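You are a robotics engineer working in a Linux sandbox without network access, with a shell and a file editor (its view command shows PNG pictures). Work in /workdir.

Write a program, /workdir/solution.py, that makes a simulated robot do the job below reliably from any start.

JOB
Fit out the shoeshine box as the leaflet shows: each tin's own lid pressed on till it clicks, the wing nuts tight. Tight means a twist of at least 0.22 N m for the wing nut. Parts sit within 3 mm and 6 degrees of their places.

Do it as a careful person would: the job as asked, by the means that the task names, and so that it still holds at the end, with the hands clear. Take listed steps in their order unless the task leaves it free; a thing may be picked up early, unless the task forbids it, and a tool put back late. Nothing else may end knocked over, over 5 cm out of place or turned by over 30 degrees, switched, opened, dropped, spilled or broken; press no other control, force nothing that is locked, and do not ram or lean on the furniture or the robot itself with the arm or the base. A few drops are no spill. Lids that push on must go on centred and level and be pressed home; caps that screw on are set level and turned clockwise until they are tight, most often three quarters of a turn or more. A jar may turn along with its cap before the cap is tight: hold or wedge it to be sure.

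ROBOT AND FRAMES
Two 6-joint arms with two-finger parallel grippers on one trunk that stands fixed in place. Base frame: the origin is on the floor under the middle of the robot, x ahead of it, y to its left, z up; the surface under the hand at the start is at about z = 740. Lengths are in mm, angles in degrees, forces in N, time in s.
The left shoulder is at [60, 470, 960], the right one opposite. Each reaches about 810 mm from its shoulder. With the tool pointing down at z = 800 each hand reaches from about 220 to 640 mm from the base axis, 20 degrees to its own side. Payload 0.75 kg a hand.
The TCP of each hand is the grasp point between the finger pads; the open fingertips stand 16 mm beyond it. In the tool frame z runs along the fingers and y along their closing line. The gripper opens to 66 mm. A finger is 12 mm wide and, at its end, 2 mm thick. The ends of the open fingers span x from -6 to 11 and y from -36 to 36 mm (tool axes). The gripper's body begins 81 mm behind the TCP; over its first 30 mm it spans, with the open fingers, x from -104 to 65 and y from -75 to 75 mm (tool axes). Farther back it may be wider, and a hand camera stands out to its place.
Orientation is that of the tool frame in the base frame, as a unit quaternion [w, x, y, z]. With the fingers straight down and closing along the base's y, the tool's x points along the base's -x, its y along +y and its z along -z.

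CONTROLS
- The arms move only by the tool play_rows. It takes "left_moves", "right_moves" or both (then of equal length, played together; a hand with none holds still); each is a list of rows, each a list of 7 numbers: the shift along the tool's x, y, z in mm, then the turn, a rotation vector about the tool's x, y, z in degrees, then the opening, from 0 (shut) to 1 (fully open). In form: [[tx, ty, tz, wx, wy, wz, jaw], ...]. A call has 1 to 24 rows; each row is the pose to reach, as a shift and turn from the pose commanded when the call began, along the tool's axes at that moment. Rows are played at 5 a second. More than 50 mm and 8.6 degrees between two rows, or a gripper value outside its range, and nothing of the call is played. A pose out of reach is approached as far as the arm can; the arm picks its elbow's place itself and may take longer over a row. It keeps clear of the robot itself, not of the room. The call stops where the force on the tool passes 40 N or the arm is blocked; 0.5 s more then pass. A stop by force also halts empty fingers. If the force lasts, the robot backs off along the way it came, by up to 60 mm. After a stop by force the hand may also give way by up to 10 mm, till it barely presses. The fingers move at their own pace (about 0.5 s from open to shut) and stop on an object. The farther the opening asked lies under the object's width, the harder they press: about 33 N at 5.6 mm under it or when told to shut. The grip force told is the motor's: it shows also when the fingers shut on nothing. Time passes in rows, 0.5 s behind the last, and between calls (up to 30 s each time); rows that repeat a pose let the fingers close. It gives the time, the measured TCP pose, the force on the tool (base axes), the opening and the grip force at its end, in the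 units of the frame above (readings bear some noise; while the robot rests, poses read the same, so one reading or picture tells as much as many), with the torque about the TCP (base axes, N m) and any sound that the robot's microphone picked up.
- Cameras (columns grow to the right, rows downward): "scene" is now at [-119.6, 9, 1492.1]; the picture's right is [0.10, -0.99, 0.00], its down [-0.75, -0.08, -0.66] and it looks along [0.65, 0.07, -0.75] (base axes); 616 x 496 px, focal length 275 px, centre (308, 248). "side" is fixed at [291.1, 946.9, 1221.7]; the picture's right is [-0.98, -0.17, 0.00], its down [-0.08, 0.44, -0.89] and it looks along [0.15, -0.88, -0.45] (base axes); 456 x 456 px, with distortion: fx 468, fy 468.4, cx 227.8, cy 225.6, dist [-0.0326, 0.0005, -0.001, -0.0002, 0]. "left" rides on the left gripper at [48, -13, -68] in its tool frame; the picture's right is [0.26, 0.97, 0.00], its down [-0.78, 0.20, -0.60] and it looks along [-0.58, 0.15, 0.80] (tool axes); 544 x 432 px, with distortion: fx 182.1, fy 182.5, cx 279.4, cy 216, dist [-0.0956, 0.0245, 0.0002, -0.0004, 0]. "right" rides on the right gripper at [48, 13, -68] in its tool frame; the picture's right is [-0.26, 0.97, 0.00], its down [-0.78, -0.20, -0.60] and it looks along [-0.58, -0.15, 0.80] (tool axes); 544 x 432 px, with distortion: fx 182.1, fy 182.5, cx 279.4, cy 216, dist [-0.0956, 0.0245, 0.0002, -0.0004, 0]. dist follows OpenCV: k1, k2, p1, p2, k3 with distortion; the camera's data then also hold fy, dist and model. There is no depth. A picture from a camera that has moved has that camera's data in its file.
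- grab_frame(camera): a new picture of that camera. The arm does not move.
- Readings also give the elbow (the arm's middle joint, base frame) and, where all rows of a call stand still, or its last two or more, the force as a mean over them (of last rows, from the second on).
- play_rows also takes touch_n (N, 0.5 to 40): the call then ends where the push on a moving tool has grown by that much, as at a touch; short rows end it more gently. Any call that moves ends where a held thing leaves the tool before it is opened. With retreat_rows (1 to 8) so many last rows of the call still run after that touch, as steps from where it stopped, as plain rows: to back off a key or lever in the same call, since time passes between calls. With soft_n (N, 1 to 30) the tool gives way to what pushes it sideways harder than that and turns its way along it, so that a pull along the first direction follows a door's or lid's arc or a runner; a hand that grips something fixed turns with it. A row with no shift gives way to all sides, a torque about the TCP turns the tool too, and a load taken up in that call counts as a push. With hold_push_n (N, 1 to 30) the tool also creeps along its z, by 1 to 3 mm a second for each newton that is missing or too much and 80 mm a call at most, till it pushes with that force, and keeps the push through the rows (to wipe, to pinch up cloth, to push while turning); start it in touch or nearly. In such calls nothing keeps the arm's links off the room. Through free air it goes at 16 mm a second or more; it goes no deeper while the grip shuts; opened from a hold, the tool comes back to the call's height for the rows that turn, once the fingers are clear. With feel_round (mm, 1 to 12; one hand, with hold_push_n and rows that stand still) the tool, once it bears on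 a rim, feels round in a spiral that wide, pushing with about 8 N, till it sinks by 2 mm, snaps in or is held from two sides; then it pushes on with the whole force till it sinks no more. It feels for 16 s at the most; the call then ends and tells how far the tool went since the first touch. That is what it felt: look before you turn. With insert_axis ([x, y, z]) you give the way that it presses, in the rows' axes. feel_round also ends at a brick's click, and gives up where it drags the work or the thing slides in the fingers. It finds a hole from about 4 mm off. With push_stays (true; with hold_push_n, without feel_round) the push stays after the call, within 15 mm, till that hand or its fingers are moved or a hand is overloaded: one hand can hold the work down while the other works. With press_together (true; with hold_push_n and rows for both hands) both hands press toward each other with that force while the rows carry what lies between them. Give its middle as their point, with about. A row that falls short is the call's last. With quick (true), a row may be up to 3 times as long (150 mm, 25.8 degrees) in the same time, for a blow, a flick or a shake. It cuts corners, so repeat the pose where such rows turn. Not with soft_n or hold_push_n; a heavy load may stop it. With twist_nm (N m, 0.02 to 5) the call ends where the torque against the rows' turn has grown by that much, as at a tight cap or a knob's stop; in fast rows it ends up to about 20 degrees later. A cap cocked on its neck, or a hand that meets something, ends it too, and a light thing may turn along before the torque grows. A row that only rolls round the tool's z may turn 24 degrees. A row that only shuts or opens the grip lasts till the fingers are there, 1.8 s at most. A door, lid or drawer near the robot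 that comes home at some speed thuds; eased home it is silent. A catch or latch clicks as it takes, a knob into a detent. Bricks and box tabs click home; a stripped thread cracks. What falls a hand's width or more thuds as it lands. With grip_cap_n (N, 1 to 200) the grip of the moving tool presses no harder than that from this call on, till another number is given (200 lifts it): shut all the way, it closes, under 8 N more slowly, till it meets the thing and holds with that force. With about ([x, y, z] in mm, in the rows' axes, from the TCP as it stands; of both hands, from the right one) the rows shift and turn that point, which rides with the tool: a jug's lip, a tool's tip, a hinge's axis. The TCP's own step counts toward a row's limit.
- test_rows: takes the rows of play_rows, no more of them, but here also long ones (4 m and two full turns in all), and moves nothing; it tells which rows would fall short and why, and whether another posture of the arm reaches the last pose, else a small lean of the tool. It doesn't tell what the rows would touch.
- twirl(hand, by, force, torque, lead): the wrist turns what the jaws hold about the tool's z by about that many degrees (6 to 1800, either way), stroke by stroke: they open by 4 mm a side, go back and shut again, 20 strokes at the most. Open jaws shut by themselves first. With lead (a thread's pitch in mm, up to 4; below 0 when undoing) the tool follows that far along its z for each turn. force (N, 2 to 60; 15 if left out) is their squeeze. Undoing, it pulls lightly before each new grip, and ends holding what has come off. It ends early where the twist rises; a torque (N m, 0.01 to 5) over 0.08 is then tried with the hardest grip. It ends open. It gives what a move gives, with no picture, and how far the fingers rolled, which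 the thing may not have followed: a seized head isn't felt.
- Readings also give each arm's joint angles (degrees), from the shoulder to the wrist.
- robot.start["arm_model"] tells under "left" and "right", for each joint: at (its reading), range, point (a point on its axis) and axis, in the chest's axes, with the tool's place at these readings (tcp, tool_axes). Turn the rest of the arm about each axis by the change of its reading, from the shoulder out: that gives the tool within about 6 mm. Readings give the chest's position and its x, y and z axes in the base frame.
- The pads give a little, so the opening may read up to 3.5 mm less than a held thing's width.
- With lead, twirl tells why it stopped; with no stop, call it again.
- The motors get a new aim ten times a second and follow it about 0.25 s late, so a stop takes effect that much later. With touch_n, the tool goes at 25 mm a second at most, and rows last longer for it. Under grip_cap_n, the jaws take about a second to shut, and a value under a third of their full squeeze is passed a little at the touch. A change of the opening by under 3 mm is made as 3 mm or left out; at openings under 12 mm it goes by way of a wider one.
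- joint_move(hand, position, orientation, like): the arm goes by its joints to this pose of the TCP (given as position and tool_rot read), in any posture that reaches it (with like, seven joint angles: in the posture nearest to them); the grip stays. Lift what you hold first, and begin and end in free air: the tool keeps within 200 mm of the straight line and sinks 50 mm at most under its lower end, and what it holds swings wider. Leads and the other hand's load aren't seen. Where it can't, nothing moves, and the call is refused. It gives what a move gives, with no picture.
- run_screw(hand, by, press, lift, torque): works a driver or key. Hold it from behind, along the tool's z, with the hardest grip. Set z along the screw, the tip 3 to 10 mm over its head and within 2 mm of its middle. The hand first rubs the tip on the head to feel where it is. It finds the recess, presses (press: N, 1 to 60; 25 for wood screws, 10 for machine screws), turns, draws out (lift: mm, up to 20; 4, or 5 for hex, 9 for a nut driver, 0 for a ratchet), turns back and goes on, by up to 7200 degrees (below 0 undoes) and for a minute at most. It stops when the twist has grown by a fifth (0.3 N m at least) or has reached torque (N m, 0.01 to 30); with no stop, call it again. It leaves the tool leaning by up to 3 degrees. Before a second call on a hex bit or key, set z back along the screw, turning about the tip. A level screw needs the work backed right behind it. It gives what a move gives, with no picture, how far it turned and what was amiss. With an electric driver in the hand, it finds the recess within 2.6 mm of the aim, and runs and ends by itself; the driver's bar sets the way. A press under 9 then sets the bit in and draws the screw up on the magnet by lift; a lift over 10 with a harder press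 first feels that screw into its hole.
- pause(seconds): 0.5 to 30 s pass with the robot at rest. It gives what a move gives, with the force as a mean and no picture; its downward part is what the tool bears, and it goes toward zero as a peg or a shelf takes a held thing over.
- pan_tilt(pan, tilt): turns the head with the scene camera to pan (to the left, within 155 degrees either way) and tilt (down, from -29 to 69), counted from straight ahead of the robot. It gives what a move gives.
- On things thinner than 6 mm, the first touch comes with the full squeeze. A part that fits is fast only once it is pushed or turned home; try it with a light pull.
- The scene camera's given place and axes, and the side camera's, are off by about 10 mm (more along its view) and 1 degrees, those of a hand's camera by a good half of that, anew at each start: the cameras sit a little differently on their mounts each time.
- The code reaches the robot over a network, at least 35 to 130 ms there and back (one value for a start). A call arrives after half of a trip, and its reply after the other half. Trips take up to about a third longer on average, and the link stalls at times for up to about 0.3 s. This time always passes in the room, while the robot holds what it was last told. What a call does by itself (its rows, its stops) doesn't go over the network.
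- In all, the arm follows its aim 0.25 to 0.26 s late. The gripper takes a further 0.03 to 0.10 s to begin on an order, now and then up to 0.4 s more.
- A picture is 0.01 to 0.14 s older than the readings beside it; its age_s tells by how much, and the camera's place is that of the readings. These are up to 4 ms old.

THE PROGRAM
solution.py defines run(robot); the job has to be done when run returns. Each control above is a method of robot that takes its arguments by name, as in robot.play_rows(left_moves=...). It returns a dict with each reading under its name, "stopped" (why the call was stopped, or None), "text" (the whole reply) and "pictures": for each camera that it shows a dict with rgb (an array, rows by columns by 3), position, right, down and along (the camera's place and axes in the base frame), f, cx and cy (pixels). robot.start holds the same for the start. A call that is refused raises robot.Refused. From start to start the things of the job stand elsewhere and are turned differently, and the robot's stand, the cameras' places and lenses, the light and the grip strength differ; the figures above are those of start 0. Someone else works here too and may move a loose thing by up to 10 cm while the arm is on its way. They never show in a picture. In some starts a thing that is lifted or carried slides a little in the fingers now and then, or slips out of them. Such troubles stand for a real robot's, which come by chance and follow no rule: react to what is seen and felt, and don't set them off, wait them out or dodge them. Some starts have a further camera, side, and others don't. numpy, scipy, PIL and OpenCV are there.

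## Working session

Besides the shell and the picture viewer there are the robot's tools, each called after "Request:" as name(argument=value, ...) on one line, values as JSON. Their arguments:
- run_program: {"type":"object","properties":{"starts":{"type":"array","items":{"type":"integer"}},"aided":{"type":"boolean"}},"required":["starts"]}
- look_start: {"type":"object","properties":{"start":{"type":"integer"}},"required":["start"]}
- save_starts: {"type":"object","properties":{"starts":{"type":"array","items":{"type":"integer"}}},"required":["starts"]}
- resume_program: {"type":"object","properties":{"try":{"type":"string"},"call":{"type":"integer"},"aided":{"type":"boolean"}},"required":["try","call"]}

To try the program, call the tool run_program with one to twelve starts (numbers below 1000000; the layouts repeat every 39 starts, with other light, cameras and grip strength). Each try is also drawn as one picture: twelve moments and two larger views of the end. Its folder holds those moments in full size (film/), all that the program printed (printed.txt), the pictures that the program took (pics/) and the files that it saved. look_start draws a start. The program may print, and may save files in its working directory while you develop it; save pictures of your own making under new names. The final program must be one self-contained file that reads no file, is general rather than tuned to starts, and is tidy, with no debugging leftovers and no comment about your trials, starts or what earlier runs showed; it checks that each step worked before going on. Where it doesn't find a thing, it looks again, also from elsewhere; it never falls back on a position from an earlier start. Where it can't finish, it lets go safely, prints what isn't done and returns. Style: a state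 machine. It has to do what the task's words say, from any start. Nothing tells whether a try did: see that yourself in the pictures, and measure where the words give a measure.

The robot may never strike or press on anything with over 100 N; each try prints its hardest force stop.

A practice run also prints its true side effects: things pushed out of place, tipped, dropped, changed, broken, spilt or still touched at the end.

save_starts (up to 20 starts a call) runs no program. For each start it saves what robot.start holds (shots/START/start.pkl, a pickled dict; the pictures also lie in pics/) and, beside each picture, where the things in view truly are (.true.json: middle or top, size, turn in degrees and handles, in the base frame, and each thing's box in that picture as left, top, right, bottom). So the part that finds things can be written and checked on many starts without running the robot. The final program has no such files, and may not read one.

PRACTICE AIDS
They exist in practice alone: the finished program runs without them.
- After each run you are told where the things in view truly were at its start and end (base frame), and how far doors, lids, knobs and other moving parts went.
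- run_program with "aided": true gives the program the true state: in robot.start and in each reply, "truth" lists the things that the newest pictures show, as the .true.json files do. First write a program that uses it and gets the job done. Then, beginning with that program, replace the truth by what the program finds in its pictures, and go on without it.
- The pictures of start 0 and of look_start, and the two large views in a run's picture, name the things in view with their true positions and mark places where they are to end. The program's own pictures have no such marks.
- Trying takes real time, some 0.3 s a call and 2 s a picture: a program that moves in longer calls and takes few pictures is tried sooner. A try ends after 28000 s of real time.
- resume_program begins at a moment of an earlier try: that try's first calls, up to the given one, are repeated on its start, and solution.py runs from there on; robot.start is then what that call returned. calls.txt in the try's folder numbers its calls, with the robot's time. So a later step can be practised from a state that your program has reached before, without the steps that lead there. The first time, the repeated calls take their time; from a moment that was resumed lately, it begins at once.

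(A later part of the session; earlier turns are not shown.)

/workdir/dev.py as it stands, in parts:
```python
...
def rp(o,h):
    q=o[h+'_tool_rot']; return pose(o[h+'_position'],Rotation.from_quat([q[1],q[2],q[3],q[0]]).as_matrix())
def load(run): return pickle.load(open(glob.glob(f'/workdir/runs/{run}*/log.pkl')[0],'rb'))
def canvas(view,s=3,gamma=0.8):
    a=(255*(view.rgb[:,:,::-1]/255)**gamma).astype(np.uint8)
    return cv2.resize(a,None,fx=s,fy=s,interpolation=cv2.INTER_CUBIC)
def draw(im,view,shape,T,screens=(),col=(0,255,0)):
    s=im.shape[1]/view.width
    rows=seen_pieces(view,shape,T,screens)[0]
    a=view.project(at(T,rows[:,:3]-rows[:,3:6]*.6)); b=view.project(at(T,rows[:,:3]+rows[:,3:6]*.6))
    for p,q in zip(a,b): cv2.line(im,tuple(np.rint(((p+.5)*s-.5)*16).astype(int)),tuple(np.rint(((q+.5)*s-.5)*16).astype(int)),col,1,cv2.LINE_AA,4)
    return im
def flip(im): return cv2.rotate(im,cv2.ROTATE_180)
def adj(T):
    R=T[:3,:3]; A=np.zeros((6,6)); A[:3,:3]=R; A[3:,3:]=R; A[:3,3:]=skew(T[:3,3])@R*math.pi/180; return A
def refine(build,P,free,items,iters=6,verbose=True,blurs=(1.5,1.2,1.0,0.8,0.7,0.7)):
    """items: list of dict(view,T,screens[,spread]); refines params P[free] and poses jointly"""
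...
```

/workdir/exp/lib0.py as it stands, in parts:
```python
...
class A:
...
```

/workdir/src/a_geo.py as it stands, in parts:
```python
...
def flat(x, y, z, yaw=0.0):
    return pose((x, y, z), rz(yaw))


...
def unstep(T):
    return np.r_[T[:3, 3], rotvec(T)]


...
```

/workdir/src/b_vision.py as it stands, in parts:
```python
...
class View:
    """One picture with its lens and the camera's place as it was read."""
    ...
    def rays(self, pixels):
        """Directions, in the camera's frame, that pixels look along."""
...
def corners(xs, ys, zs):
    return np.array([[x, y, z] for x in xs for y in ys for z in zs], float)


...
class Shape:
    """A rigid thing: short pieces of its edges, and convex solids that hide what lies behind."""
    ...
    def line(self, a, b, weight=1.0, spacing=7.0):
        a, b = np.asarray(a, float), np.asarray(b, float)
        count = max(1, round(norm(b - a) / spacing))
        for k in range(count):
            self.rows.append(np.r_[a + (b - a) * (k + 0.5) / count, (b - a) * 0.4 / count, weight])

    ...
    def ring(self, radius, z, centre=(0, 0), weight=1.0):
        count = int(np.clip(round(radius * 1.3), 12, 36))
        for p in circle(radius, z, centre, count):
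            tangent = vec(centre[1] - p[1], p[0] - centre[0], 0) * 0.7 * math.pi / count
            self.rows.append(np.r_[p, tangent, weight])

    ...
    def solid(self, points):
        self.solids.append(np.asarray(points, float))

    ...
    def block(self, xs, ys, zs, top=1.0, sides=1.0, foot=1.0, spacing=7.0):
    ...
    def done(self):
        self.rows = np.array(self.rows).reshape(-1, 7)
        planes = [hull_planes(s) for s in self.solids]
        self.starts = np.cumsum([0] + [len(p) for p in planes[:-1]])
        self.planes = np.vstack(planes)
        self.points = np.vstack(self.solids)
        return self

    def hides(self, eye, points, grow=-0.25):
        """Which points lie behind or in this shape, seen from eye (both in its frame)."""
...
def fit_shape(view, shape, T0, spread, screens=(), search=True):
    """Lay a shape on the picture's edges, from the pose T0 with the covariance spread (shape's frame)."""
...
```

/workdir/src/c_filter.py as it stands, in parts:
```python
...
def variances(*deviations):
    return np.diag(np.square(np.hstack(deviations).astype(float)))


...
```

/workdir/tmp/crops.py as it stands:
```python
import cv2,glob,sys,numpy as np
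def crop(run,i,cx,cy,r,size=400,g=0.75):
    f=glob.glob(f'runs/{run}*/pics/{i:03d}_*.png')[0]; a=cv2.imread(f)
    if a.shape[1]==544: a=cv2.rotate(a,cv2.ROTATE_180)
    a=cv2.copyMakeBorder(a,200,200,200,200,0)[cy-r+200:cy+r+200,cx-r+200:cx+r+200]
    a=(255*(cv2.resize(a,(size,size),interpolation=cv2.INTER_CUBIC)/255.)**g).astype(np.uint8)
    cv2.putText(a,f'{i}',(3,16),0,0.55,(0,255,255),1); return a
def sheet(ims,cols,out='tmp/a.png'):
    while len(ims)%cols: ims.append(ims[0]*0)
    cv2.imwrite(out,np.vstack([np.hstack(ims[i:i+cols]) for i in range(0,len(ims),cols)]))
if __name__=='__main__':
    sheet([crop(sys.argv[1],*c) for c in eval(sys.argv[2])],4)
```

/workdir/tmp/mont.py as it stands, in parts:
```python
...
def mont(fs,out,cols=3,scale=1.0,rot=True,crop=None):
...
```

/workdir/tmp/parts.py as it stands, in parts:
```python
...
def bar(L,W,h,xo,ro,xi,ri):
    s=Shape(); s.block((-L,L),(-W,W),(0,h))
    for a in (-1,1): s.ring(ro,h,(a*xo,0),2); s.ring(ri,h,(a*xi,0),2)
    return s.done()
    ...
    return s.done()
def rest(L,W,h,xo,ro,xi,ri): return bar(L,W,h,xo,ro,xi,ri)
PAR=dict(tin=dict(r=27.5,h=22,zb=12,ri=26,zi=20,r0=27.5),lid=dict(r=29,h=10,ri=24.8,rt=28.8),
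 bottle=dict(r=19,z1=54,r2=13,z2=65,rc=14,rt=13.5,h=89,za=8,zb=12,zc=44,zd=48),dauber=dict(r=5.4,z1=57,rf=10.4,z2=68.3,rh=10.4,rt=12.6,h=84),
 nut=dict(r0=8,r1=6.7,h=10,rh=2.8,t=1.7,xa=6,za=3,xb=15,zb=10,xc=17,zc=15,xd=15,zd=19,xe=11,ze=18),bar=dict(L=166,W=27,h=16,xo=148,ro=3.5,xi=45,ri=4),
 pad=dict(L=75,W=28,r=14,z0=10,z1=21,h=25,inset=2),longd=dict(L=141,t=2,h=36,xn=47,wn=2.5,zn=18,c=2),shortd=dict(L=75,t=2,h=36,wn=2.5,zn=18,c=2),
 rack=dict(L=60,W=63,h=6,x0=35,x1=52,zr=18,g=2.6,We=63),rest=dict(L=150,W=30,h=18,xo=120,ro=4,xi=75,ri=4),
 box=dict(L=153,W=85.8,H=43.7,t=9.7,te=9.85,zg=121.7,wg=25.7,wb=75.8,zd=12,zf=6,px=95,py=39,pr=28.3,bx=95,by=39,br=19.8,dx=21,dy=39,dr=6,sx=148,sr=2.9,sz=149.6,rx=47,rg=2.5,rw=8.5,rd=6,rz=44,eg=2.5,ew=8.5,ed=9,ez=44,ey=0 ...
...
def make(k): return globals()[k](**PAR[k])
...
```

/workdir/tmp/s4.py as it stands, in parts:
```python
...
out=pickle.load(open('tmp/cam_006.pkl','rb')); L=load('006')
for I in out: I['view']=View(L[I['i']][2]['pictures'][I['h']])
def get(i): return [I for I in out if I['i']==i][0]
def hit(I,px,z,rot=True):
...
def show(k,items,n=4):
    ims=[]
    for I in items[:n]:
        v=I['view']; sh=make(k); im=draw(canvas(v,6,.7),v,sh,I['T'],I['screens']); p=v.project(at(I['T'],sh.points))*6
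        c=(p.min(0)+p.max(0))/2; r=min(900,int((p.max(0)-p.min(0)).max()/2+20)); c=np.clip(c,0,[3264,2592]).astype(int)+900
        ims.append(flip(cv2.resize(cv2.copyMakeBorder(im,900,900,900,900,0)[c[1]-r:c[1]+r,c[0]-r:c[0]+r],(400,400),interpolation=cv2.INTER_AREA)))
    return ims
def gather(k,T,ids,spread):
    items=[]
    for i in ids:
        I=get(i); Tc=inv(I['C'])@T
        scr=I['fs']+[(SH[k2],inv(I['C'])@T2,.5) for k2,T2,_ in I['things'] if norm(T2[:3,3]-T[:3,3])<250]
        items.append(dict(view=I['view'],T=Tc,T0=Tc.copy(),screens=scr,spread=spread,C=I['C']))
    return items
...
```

View /workdir/tmp/a.png

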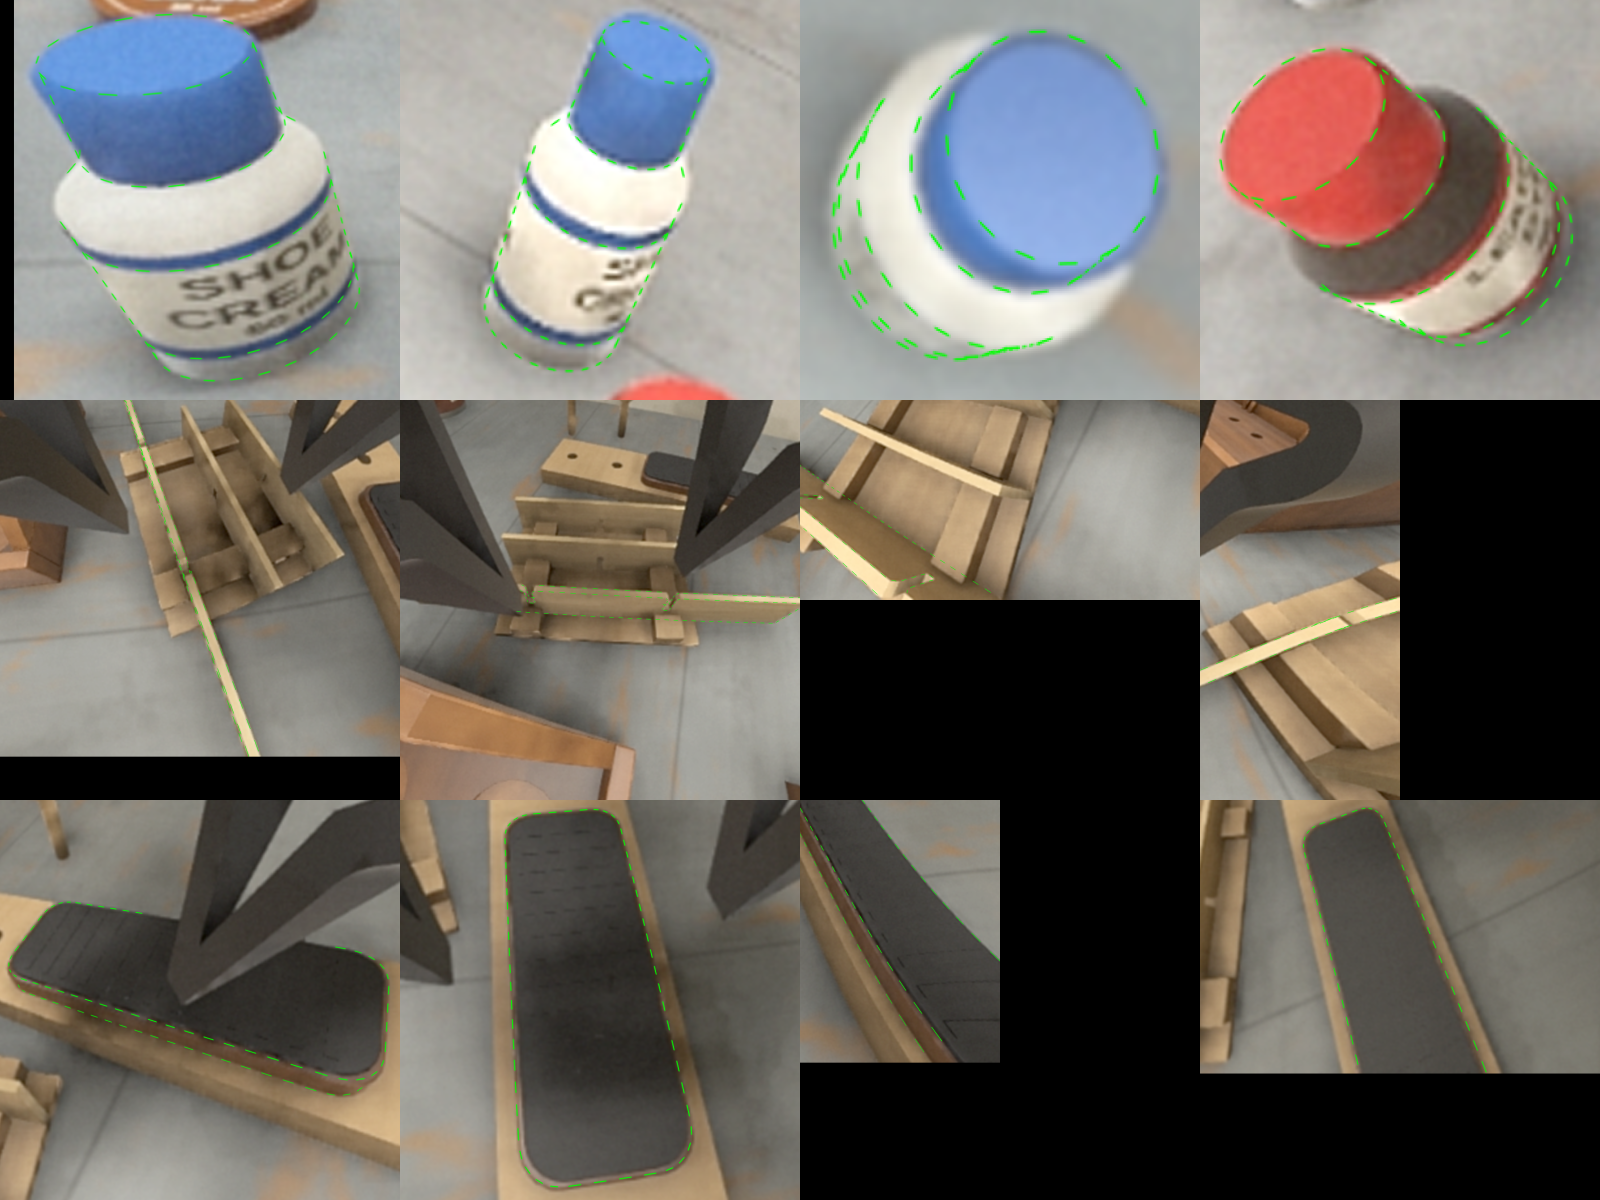

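```bash
cd /workdir && python3 - <<'E'
s=open('tmp/s4.py').read()
s=s.replace("def get(i): return [I for I in out if I['i']==i][0]","NUM=sorted(int(os.path.basename(f)[:3]) for f in glob.glob('runs/006*/pics/*.png') if '/000_' not in f)\ndef get(i): return out[NUM.index(i)]")
open('tmp/s4.py','w').write(s)
E
./py tmp/s4.py
```

```text
[3, 5, 7, 9, 11, 13, 15, 17, 19, 21, 23, 25, 27, 30, 32, 34, 36, 38, 40, 42, 44, 46, 48, 50, 52, 55, 57, 59, 61, 63, 65, 67, 69, 71, 73, 75, 77, 80, 82, 84, 86, 88]
[ 287.59 -352.08  750.  ]
[ 288.66 -351.74  750.  ]
[368.15 -53.64 750.  ]
[368.19 -55.7  750.  ]
[ 285.7 -355.3  757. ]
[ 286.46 -337.79  757.  ]
[374.24 -40.41 757.  ]
[360.85 -68.   757.  ]
[('long divider', array([ 471.93, -276.23,  746.  ]), 14.674609121978076), ('short divider', array([ 482.14, -317.08,  746.  ]), 14.820636576043775), ('short divider', array([ 493.  , -357.89,  746.  ]), 14.9172768402265), ('rubber-topped foot pad', array([ 395.01, -450.11,  748.04]), -0.04115060279624491)]
```

View /workdir/tmp/a.png

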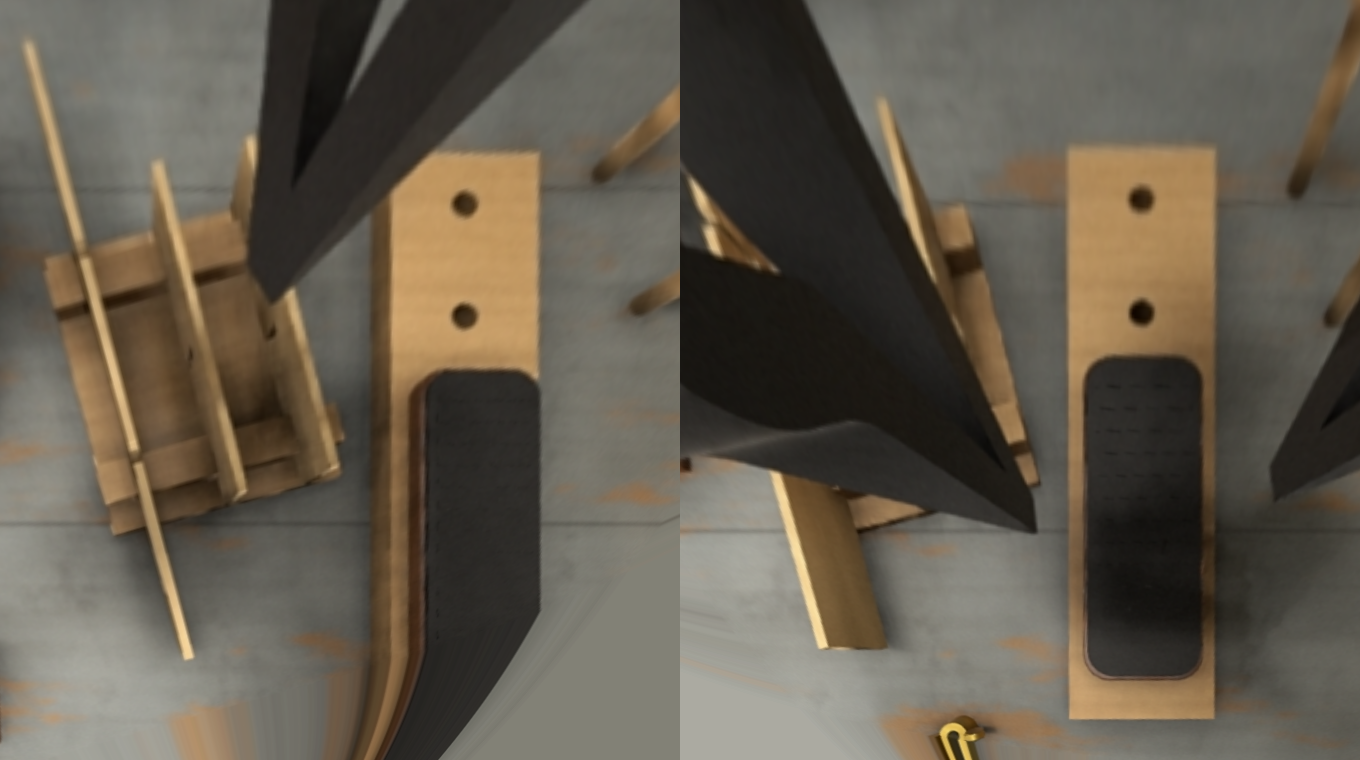

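```bash
cd /workdir && python3 - <<'E'
s=open('tmp/parts.py').read()
s=s.replace("def rest(L,W,h,xo,ro,xi,ri): return bar(L,W,h,xo,ro,xi,ri)","""def rest(L,W,h,x1,x2,x3,x4,r,r2):
    s=Shape(); s.block((-L,L),(-W,W),(0,h))
    for x,q in ((x1,r),(x2,r),(x3,r2),(x4,r2)): s.ring(q,h,(x,0))
    return s.done()""").replace("rest=dict(L=150,W=30,h=18,xo=120,ro=4,xi=75,ri=4)","rest=dict(L=141,W=36,h=20,x1=116,x2=60,x3=-3,x4=-93,r=6,r2=4)")
s=s.replace("rack=dict(L=60,W=63,h=6,x0=35,x1=52,zr=18,g=2.6,We=63)","rack=dict(L=64,W=58,h=6,x0=35,x1=55,zr=18,g=2.6,We=58)")
open('tmp/parts.py','w').write(s)
E
cat > tmp/s5.py <<'E'
from s4 import *
ims=[]
for k,T,ids,free in (('rack',flat(482,-317,740,14.9),(63,65,68,70,73,75,77,80,82,84),['L','W','h','x0','x1','zr','We','g']),('rest',flat(443.5,-450.5,740,0),(63,65,68,70,73,75,77,80),['L','W','h','x1','x2','r'])):
    items=gather(k,T,ids,variances(.8,.8,.3,.1,.1,.2))
    refine(getattr(parts,k),PAR[k],free,items,iters=14,blurs=(3,3,3,3,2.5,2.5,2,2,1.5,1.2,1,.8,.7)); ims+=show(k,items[1:])
k='nut'
items=gather(k,flat(288,-352,740,92),(82,70,80,84,73),variances(1.5,1.5,.3,.1,.1,5))+gather(k,flat(368,-54.5,740,64),(87,57,89,59),variances(1.5,1.5,.3,.1,.1,5))
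for r in range(3):
    for I in items:
        f=fit_shape(I['view'],make(k),I['T0'],I['spread'],I['screens'])
        if f: I['T']=f.T
    refine(getattr(parts,k),PAR[k],list(PAR[k]),items,iters=8,blurs=(2,2,1.5,1.2,1,.8,.7))
ims+=show(k,items,8)
sheet(ims,4)
old=pickle.load(open('tmp/par.pkl','rb')); old.update({k:PAR[k] for k in ('rack','rest','nut')}); pickle.dump(old,open('tmp/par.pkl','wb'))
E
./py tmp/s5.py
```

```text
score 0.702 L=59.71(0.15) W=61.58(0.13) h=6.54(0.21) x0=40.17(0.09) x1=59.84(0.11) zr=17.82(0.20) We=61.80(0.12) g=3.27(0.11)
score 0.837 L=140.51(0.22) W=36.37(0.06) h=19.94(0.13) x1=114.83(0.29) x2=59.47(0.26) r=6.29(0.09)
score 0.870 r0=8.82(0.09) r1=7.15(0.06) h=11.03(0.27) rh=3.20(0.05) t=1.56(0.05) xa=6.55(0.36) za=0.61(0.84) xb=14.10(0.70) zb=5.81(1.28) xc=17.95(0.20) zc=14.78(0.52) xd=15.39(0.23) zd=19.64(0.40) xe=9.47(0.38) ze=18.82(0.52)
score 0.874 r0=8.81(0.08) r1=7.15(0.06) h=11.05(0.26) rh=3.20(0.05) t=1.56(0.05) xa=6.47(0.34) za=0.60(0.84) xb=14.13(0.70) zb=5.93(1.30) xc=17.95(0.20) zc=14.78(0.51) xd=15.39(0.23) zd=19.56(0.40) xe=9.55(0.37) ze=18.99(0.52)
score 0.872 r0=8.82(0.09) r1=7.15(0.06) h=11.04(0.27) rh=3.19(0.05) t=1.56(0.05) xa=6.48(0.34) za=0.51(0.84) xb=14.19(0.70) zb=5.98(1.30) xc=17.99(0.17) zc=14.96(0.42) xd=15.01(0.21) zd=19.30(0.38) xe=9.57(0.36) ze=19.01(0.51)
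```

View /workdir/tmp/a.png

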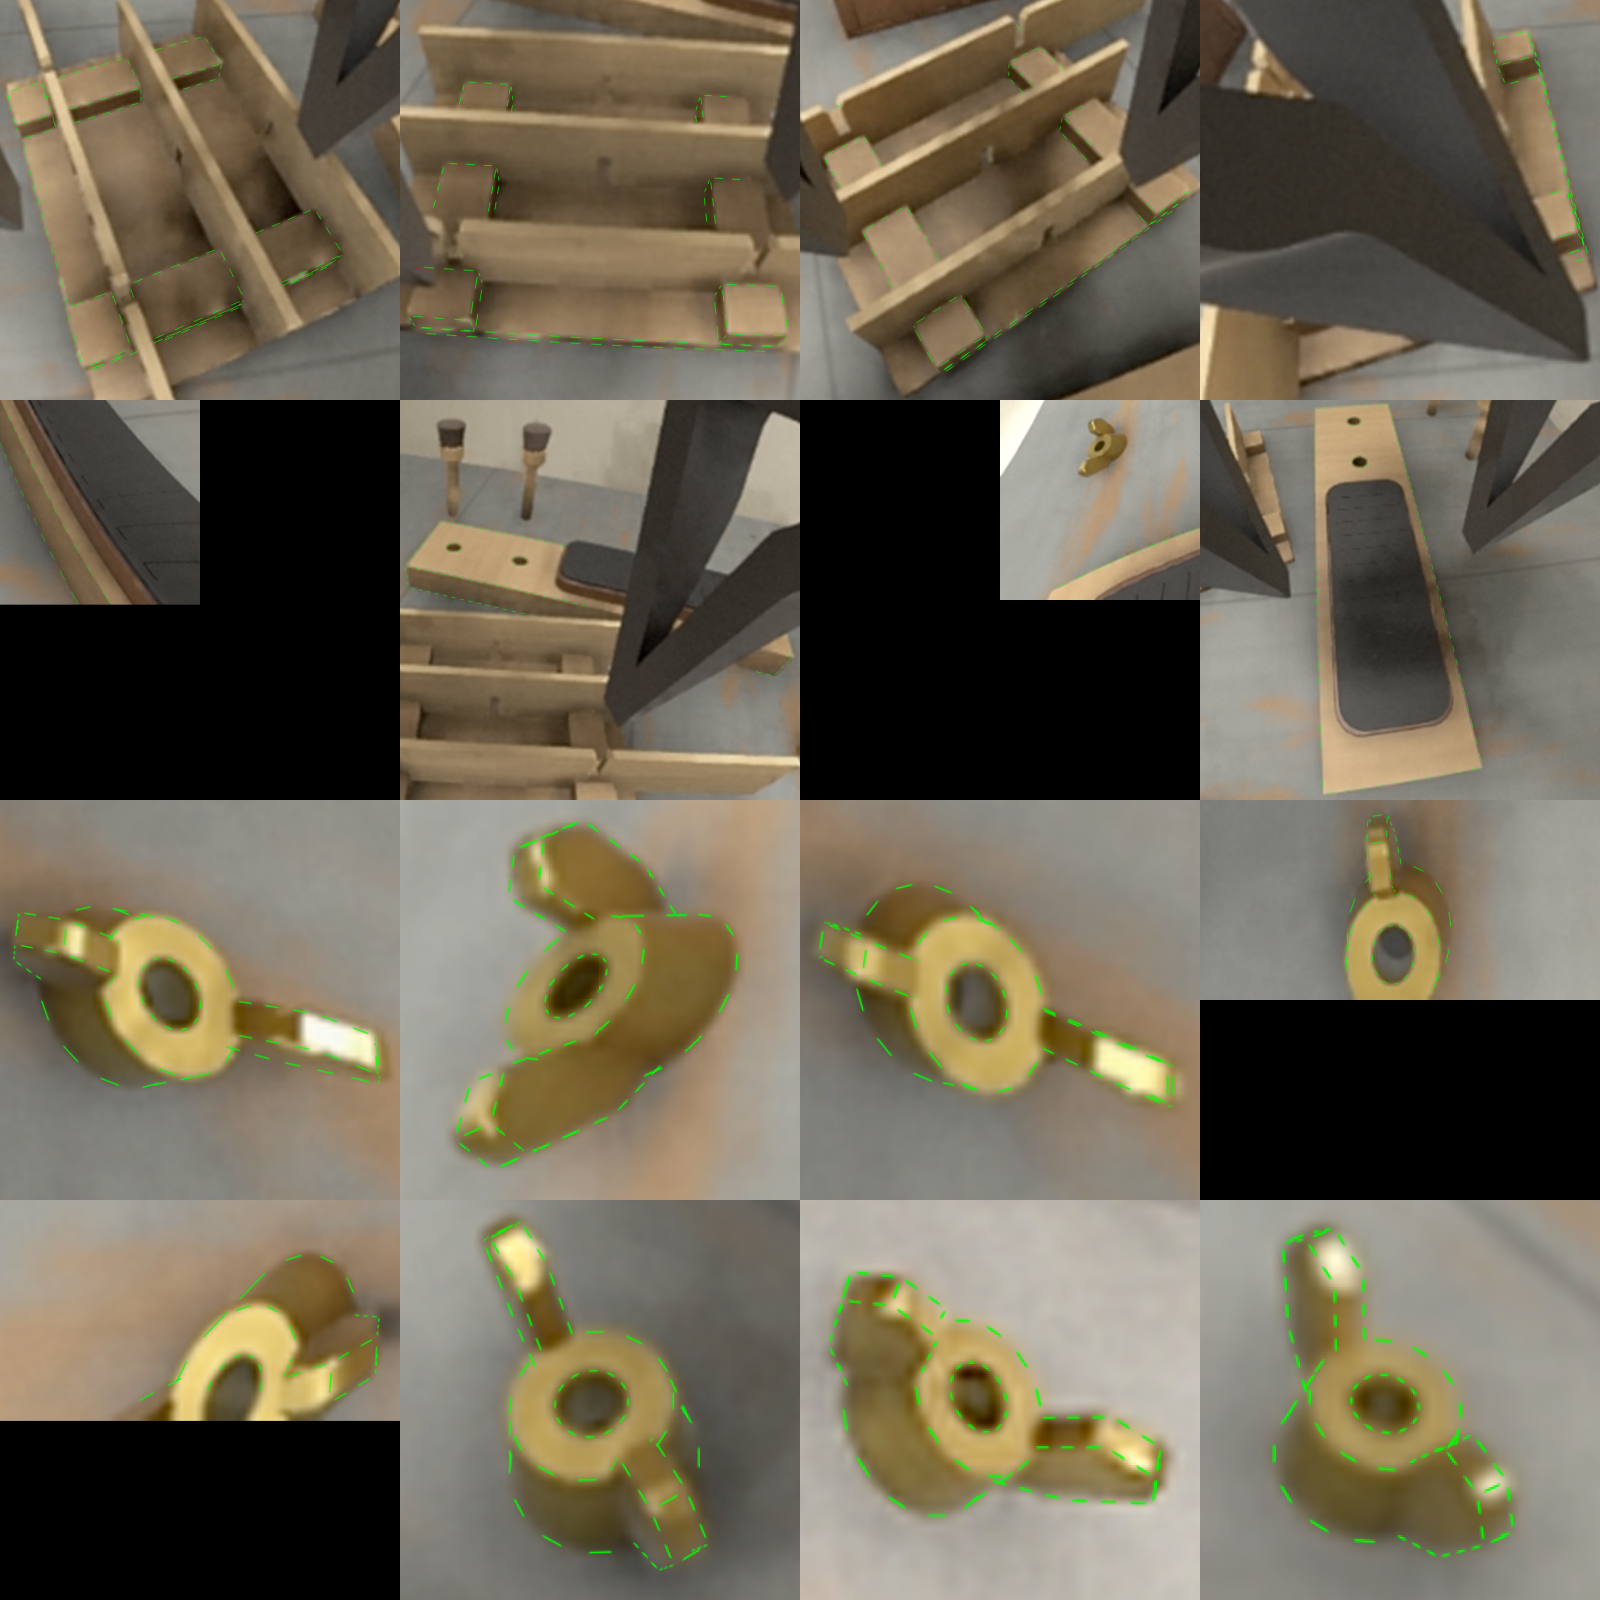

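```bash
cd /workdir && cat > tmp/f2.py <<'E'
from parts import *
from boxm import mount
FP=dict(k=9.8,x0=-2.5,x1=7.3,fx=-26,ax=1.1,az=-1.6,tx=-18.2,tz=-55.2,ix=9.6,iz=-43.5,ox=18.4,oz=-39.6,hx=-0.9,hd=12,hz=-61.6,hr=1.0,hy=7.8,ey=18,ex=16.9,t0=1.75,tip=16.1,y0=0.1,tz2=-55.4)
def fingers(width,k,x0,x1,fx,ax,az,tx,tz,ix,iz,ox,oz,hx,hd,hz,hr,hy,ey,ex,t0,tip,y0,tz2):
    s=Shape()
    for a in (-1,1):
        P=lambda x,z,out=0:vec(x,a*(width/2+y0+k*(16-z)/100+out),z)
        s.line(P(x0,tip),P(x1,tip),spacing=2); s.line(P(x0,tip),P(fx,-49.6),spacing=4)
        s.line(P(ax,az),P(tx,tz),spacing=4); s.line(P(ax,az),P(ix,iz),spacing=4); s.line(P(tx,tz),P(10.4,tz2),spacing=4)
        s.line(P(x1,tip),P(ox,oz),spacing=4,weight=.5); s.line(P(x1,tip,t0),P(ex,-31.6,ey),spacing=4)
        for x in (hx-hd,hx,hx+hd):
            for t in np.arange(8)*np.pi/4:
                s.rows.append(np.r_[x+hr*np.cos(t),a*(width/2+hy),hz+hr*np.sin(t),-.4*np.sin(t),0,.4*np.cos(t),1])
        s.solid([P(x0+.2,tip,.1),P(x1-.2,tip,.1),P(x1-.2,tip,.5),P(ox-.3,oz,.1),P(ex-.5,-31.6,ey-1),P(ox-3,oz,.1)])
        s.solid([P(x,z,o) for x,z in((18.4,-39.6),(26.4,-47.6),(26.4,-54.6),(20.4,-59.6),(16.4,-51.6)) for o in (0.2,21)])
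        s.solid([P(x,z,o) for x,z in((19.4,-57.6),(19.4,-81.6),(-16.6,-81.6),(-16.6,-57.6)) for o in (1.5,21)])
    return s.done()
def screen(width):
    s=Shape()
    for a in (-1,1):
        w=width/2
        s.solid(np.vstack([corners((-2.5,7.3),(a*w,a*(w+1.8)),(16,)),corners((-24,19),(a*(w+5.5),a*(w+27)),(-42,))]))
        s.solid(np.vstack([corners((-24,19),(a*(w+5.5),a*(w+27)),(-42,)),corners((-27,27),(a*(w+6),a*(w+31)),(-50,-56)),corners((-24,21),(a*(w+7),a*(w+31)),(-80,))]))
    return s.done()
if __name__=='__main__':
    groups=[]; L=load('007')
    for ids in (range(5,16,2),range(19,30,2)):
        groups.append([dict(view=View(L[i][2]['pictures'][L[i][1]['camera']]),h=L[i][1]['camera'],kw=dict(width=L[i-1][2][L[i][1]['camera']+'_gripper_width']),last=L[i-1][2]) for i in ids])
    for f in sorted(glob.glob('tmp/cam_008*.pkl')):
        L=load(f[8:-4])
        for h in SIDE:
            ids=[i for i,(n,k,o) in enumerate(L) if n=='grab_frame' and k['camera']==h]
            groups.append([dict(view=View(L[i][2]['pictures'][h]),h=h,kw=dict(width=L[i-1][2][h+'_gripper_width']),last=L[i-1][2]) for i in (ids[0],ids[2],ids[3],ids[4])])
    items=[I for g in groups for I in g]
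    for I in items:
        T0=I['T0n']=inv(I['view'].read)@rp(I['last'],I['h']); A=adj(inv(T0))
        f=fit_shape(I['view'],fingers(**FP,**I['kw']),T0,A@np.diag([3.5,3.5,5.5,.4,.4,.4])**2@A.T); I['T']=f.T; I['score']=f.score
    for g in groups:
        D=np.array([unstep(inv(I['T0n'])@I['T']) for I in g]); print(g[0]['h'],np.array([I['score'] for I in g]),np.median(D,0),'range',np.ptp(D,axis=0))
    good=[I for I in items if I['score']>.55]
    refine(fingers,FP,[n for n in FP if n not in('x0','tip')],good,iters=8,blurs=(1.5,1.2,1,.8,.7))
    for h in SIDE: print(h,np.mean([unstep(inv(I['T0n'])@I['T']) for I in good if I['h']==h],0))
    pickle.dump(FP,open('tmp/fp2.pkl','wb'))
    ims=[]
    for I in (items[0],items[3],items[6],items[10],items[15],items[19]):
        v=I['view']; im=draw(canvas(v,1,.5),v,fingers(**FP,**I['kw']),I['T']); U,V=np.meshgrid(np.arange(544.),np.arange(432.)); B=inv(I['T'])
        m=screen(**I['kw']).hides(B[:3,3],at(B,v.rays(np.stack([U,V],-1).reshape(-1,2))*300),0.5).reshape(432,544)
        cv2.drawContours(im,cv2.findContours(m.astype(np.uint8),0,1)[0],-1,(0,0,255),1); ims.append(flip(im))
    mont(ims,'tmp/a.png',3,1.1,rot=False)
E
./py tmp/f2.py
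```

```text
left [0.52 0.64 0.47 0.61 0.49 0.5 ] [10.39  0.49 -4.15  0.15 -0.41  0.27] range [ 6.06  0.76 11.76  0.53  1.4   0.8 ]
right [0.89 0.92 0.9  0.84 0.74 0.5 ] [ 0.45 -4.18  1.85 -0.17 -0.1   0.34] range [1.12 1.23 1.36 0.74 0.34 0.98]
left [0.81 0.81 0.79 0.63] [ 9.27 -3.34 -2.03 -0.11  0.17  0.35] range [0.82 0.96 0.59 0.63 0.58 0.63]
right [0.78 0.78 0.72 0.64] [ 7.79  3.01 -3.9  -0.54 -0.49 -0.22] range [0.55 0.36 0.99 0.26 0.11 0.2 ]
left [0.74 0.86 0.84 0.84] [ 0.02  3.5  -3.43  0.43  0.15  0.09] range [1.18 0.98 1.44 0.19 0.13 0.16]
right [0.86 0.82 0.89 0.88] [-4.25 -2.34  0.96  0.02  0.11  0.16] range [1.27 0.43 0.52 0.04 0.17 0.23]
left [0.85 0.86 0.87 0.87] [ 5.17 -3.94 -1.09  0.18 -0.17  0.18] range [1.   0.34 0.54 0.1  0.21 0.33]
right [0.81 0.82 0.86 0.68] [ 8.34  3.5  -1.08  0.53 -0.08 -0.75] range [0.67 0.18 0.4  0.21 0.4  0.49]
left [0.85 0.8  0.8  0.49] [-0.72  0.13 -6.07 -0.29 -0.77 -0.05] range [1.93 1.54 4.21 0.5  0.61 0.33]
right [0.81 0.83 0.72 0.67] [ 8.07  5.91 -0.36  0.1   0.08  0.22] range [0.86 0.49 0.47 0.4  0.78 0.58]
left [0.83 0.84 0.87 0.7 ] [ 6.48 -1.08 -3.29 -0.17 -0.18 -0.31] range [0.7  0.2  1.15 0.13 0.21 0.12]
right [0.75 0.85 0.91 0.76] [-7.22 -1.88  7.42  0.28 -0.14 -0.19] range [1.16 0.63 1.17 0.22 0.23 0.2 ]
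left [0.85 0.85 0.89 0.9 ] [-2.22  0.25  4.96 -0.25 -0.47 -0.02] range [1.16 0.59 0.4  0.07 0.23 0.14]
right [0.83 0.84 0.86 0.88] [ 3.33 -5.88 -1.37 -0.22  0.52 -0.1 ] range [0.32 0.3  0.34 0.14 0.13 0.28]
left [0.88 0.88 0.91 0.89] [-8.48  0.36  5.66 -0.49  0.17  0.09] range [0.92 1.09 0.6  0.28 0.43 0.23]
right [0.71 0.7  0.64 0.8 ] [-9.1   9.22  3.68  0.13 -0.09  0.28] range [0.98 0.61 1.04 0.19 0.5  0.36]
left [0.86 0.87 0.88 0.89] [-1.02 -0.78 -0.09 -0.24 -0.7   0.16] range [1.06 0.47 0.41 0.05 0.22 0.25]
right [0.79 0.82 0.86 0.85] [ 3.4  -0.31 -4.59  0.02  0.14  0.21] range [0.77 0.34 0.81 0.03 0.16 0.27]
left [0.86 0.86 0.88 0.9 ] [-2.82  1.28 -0.15 -0.   -0.55 -0.28] range [0.95 0.38 0.16 0.11 0.2  0.32]
right [0.88 0.87 0.9  0.89] [0.29 0.7  0.07 0.32 0.27 0.45] range [0.9  0.53 0.44 0.11 0.32 0.11]
left [0.82 0.82 0.86 0.85] [ 3.79 -4.09 -2.62  0.37 -0.13  0.21] range [0.76 0.81 0.41 0.15 0.14 0.26]
right [0.85 0.81 0.86 0.86] [ 1.43 -1.56  0.41 -0.05  0.25 -0.11] range [0.53 0.31 0.67 0.09 0.2  0.22]
left [0.84 0.86 0.84 0.88] [ 3.24 -3.33  2.34  0.13  0.08 -0.11] range [0.6  0.96 0.94 0.1  0.12 0.26]
right [0.8  0.8  0.85 0.84] [ 8.34 -0.9  -4.04 -0.42 -0.    0.1 ] range [1.36 0.64 0.5  0.11 0.19 0.27]
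left [0.86 0.88 0.9  0.91] [-4.12 -0.17  4.7   0.04 -0.11  0.27] range [1.08 0.45 0.7  0.16 0.13 0.12]
right [0.85 0.84 0.9  0.88] [-2.34  1.27  2.11 -0.21 -0.04 -0.35] range [0.83 0.29 0.93 0.03 0.2  0.13]
score 0.882 k=10.02(0.04) x1=7.41(0.04) fx=-26.19(0.07) ax=1.26(0.03) az=-1.45(0.07) tx=-18.25(0.06) tz=-55.51(0.08) ix=9.48(0.58) iz=-43.08(2.94) ox=18.42(0.59) oz=-39.29(2.94) hx=-0.79(0.05) hd=12.03(0.01) hz=-61.89(0.08) hr=1.02(0.00) hy=7.78(0.03) ey=18.53(0.11) ex=16.84(0.05) t0=2.02(0.08) y0=0.00(0.02) tz2=-55.60(0.08)
left [ 0.95 -0.93  0.14 -0.06 -0.23 -0.07]
right [1.18 0.44 0.44 0.   0.   0.15]
```

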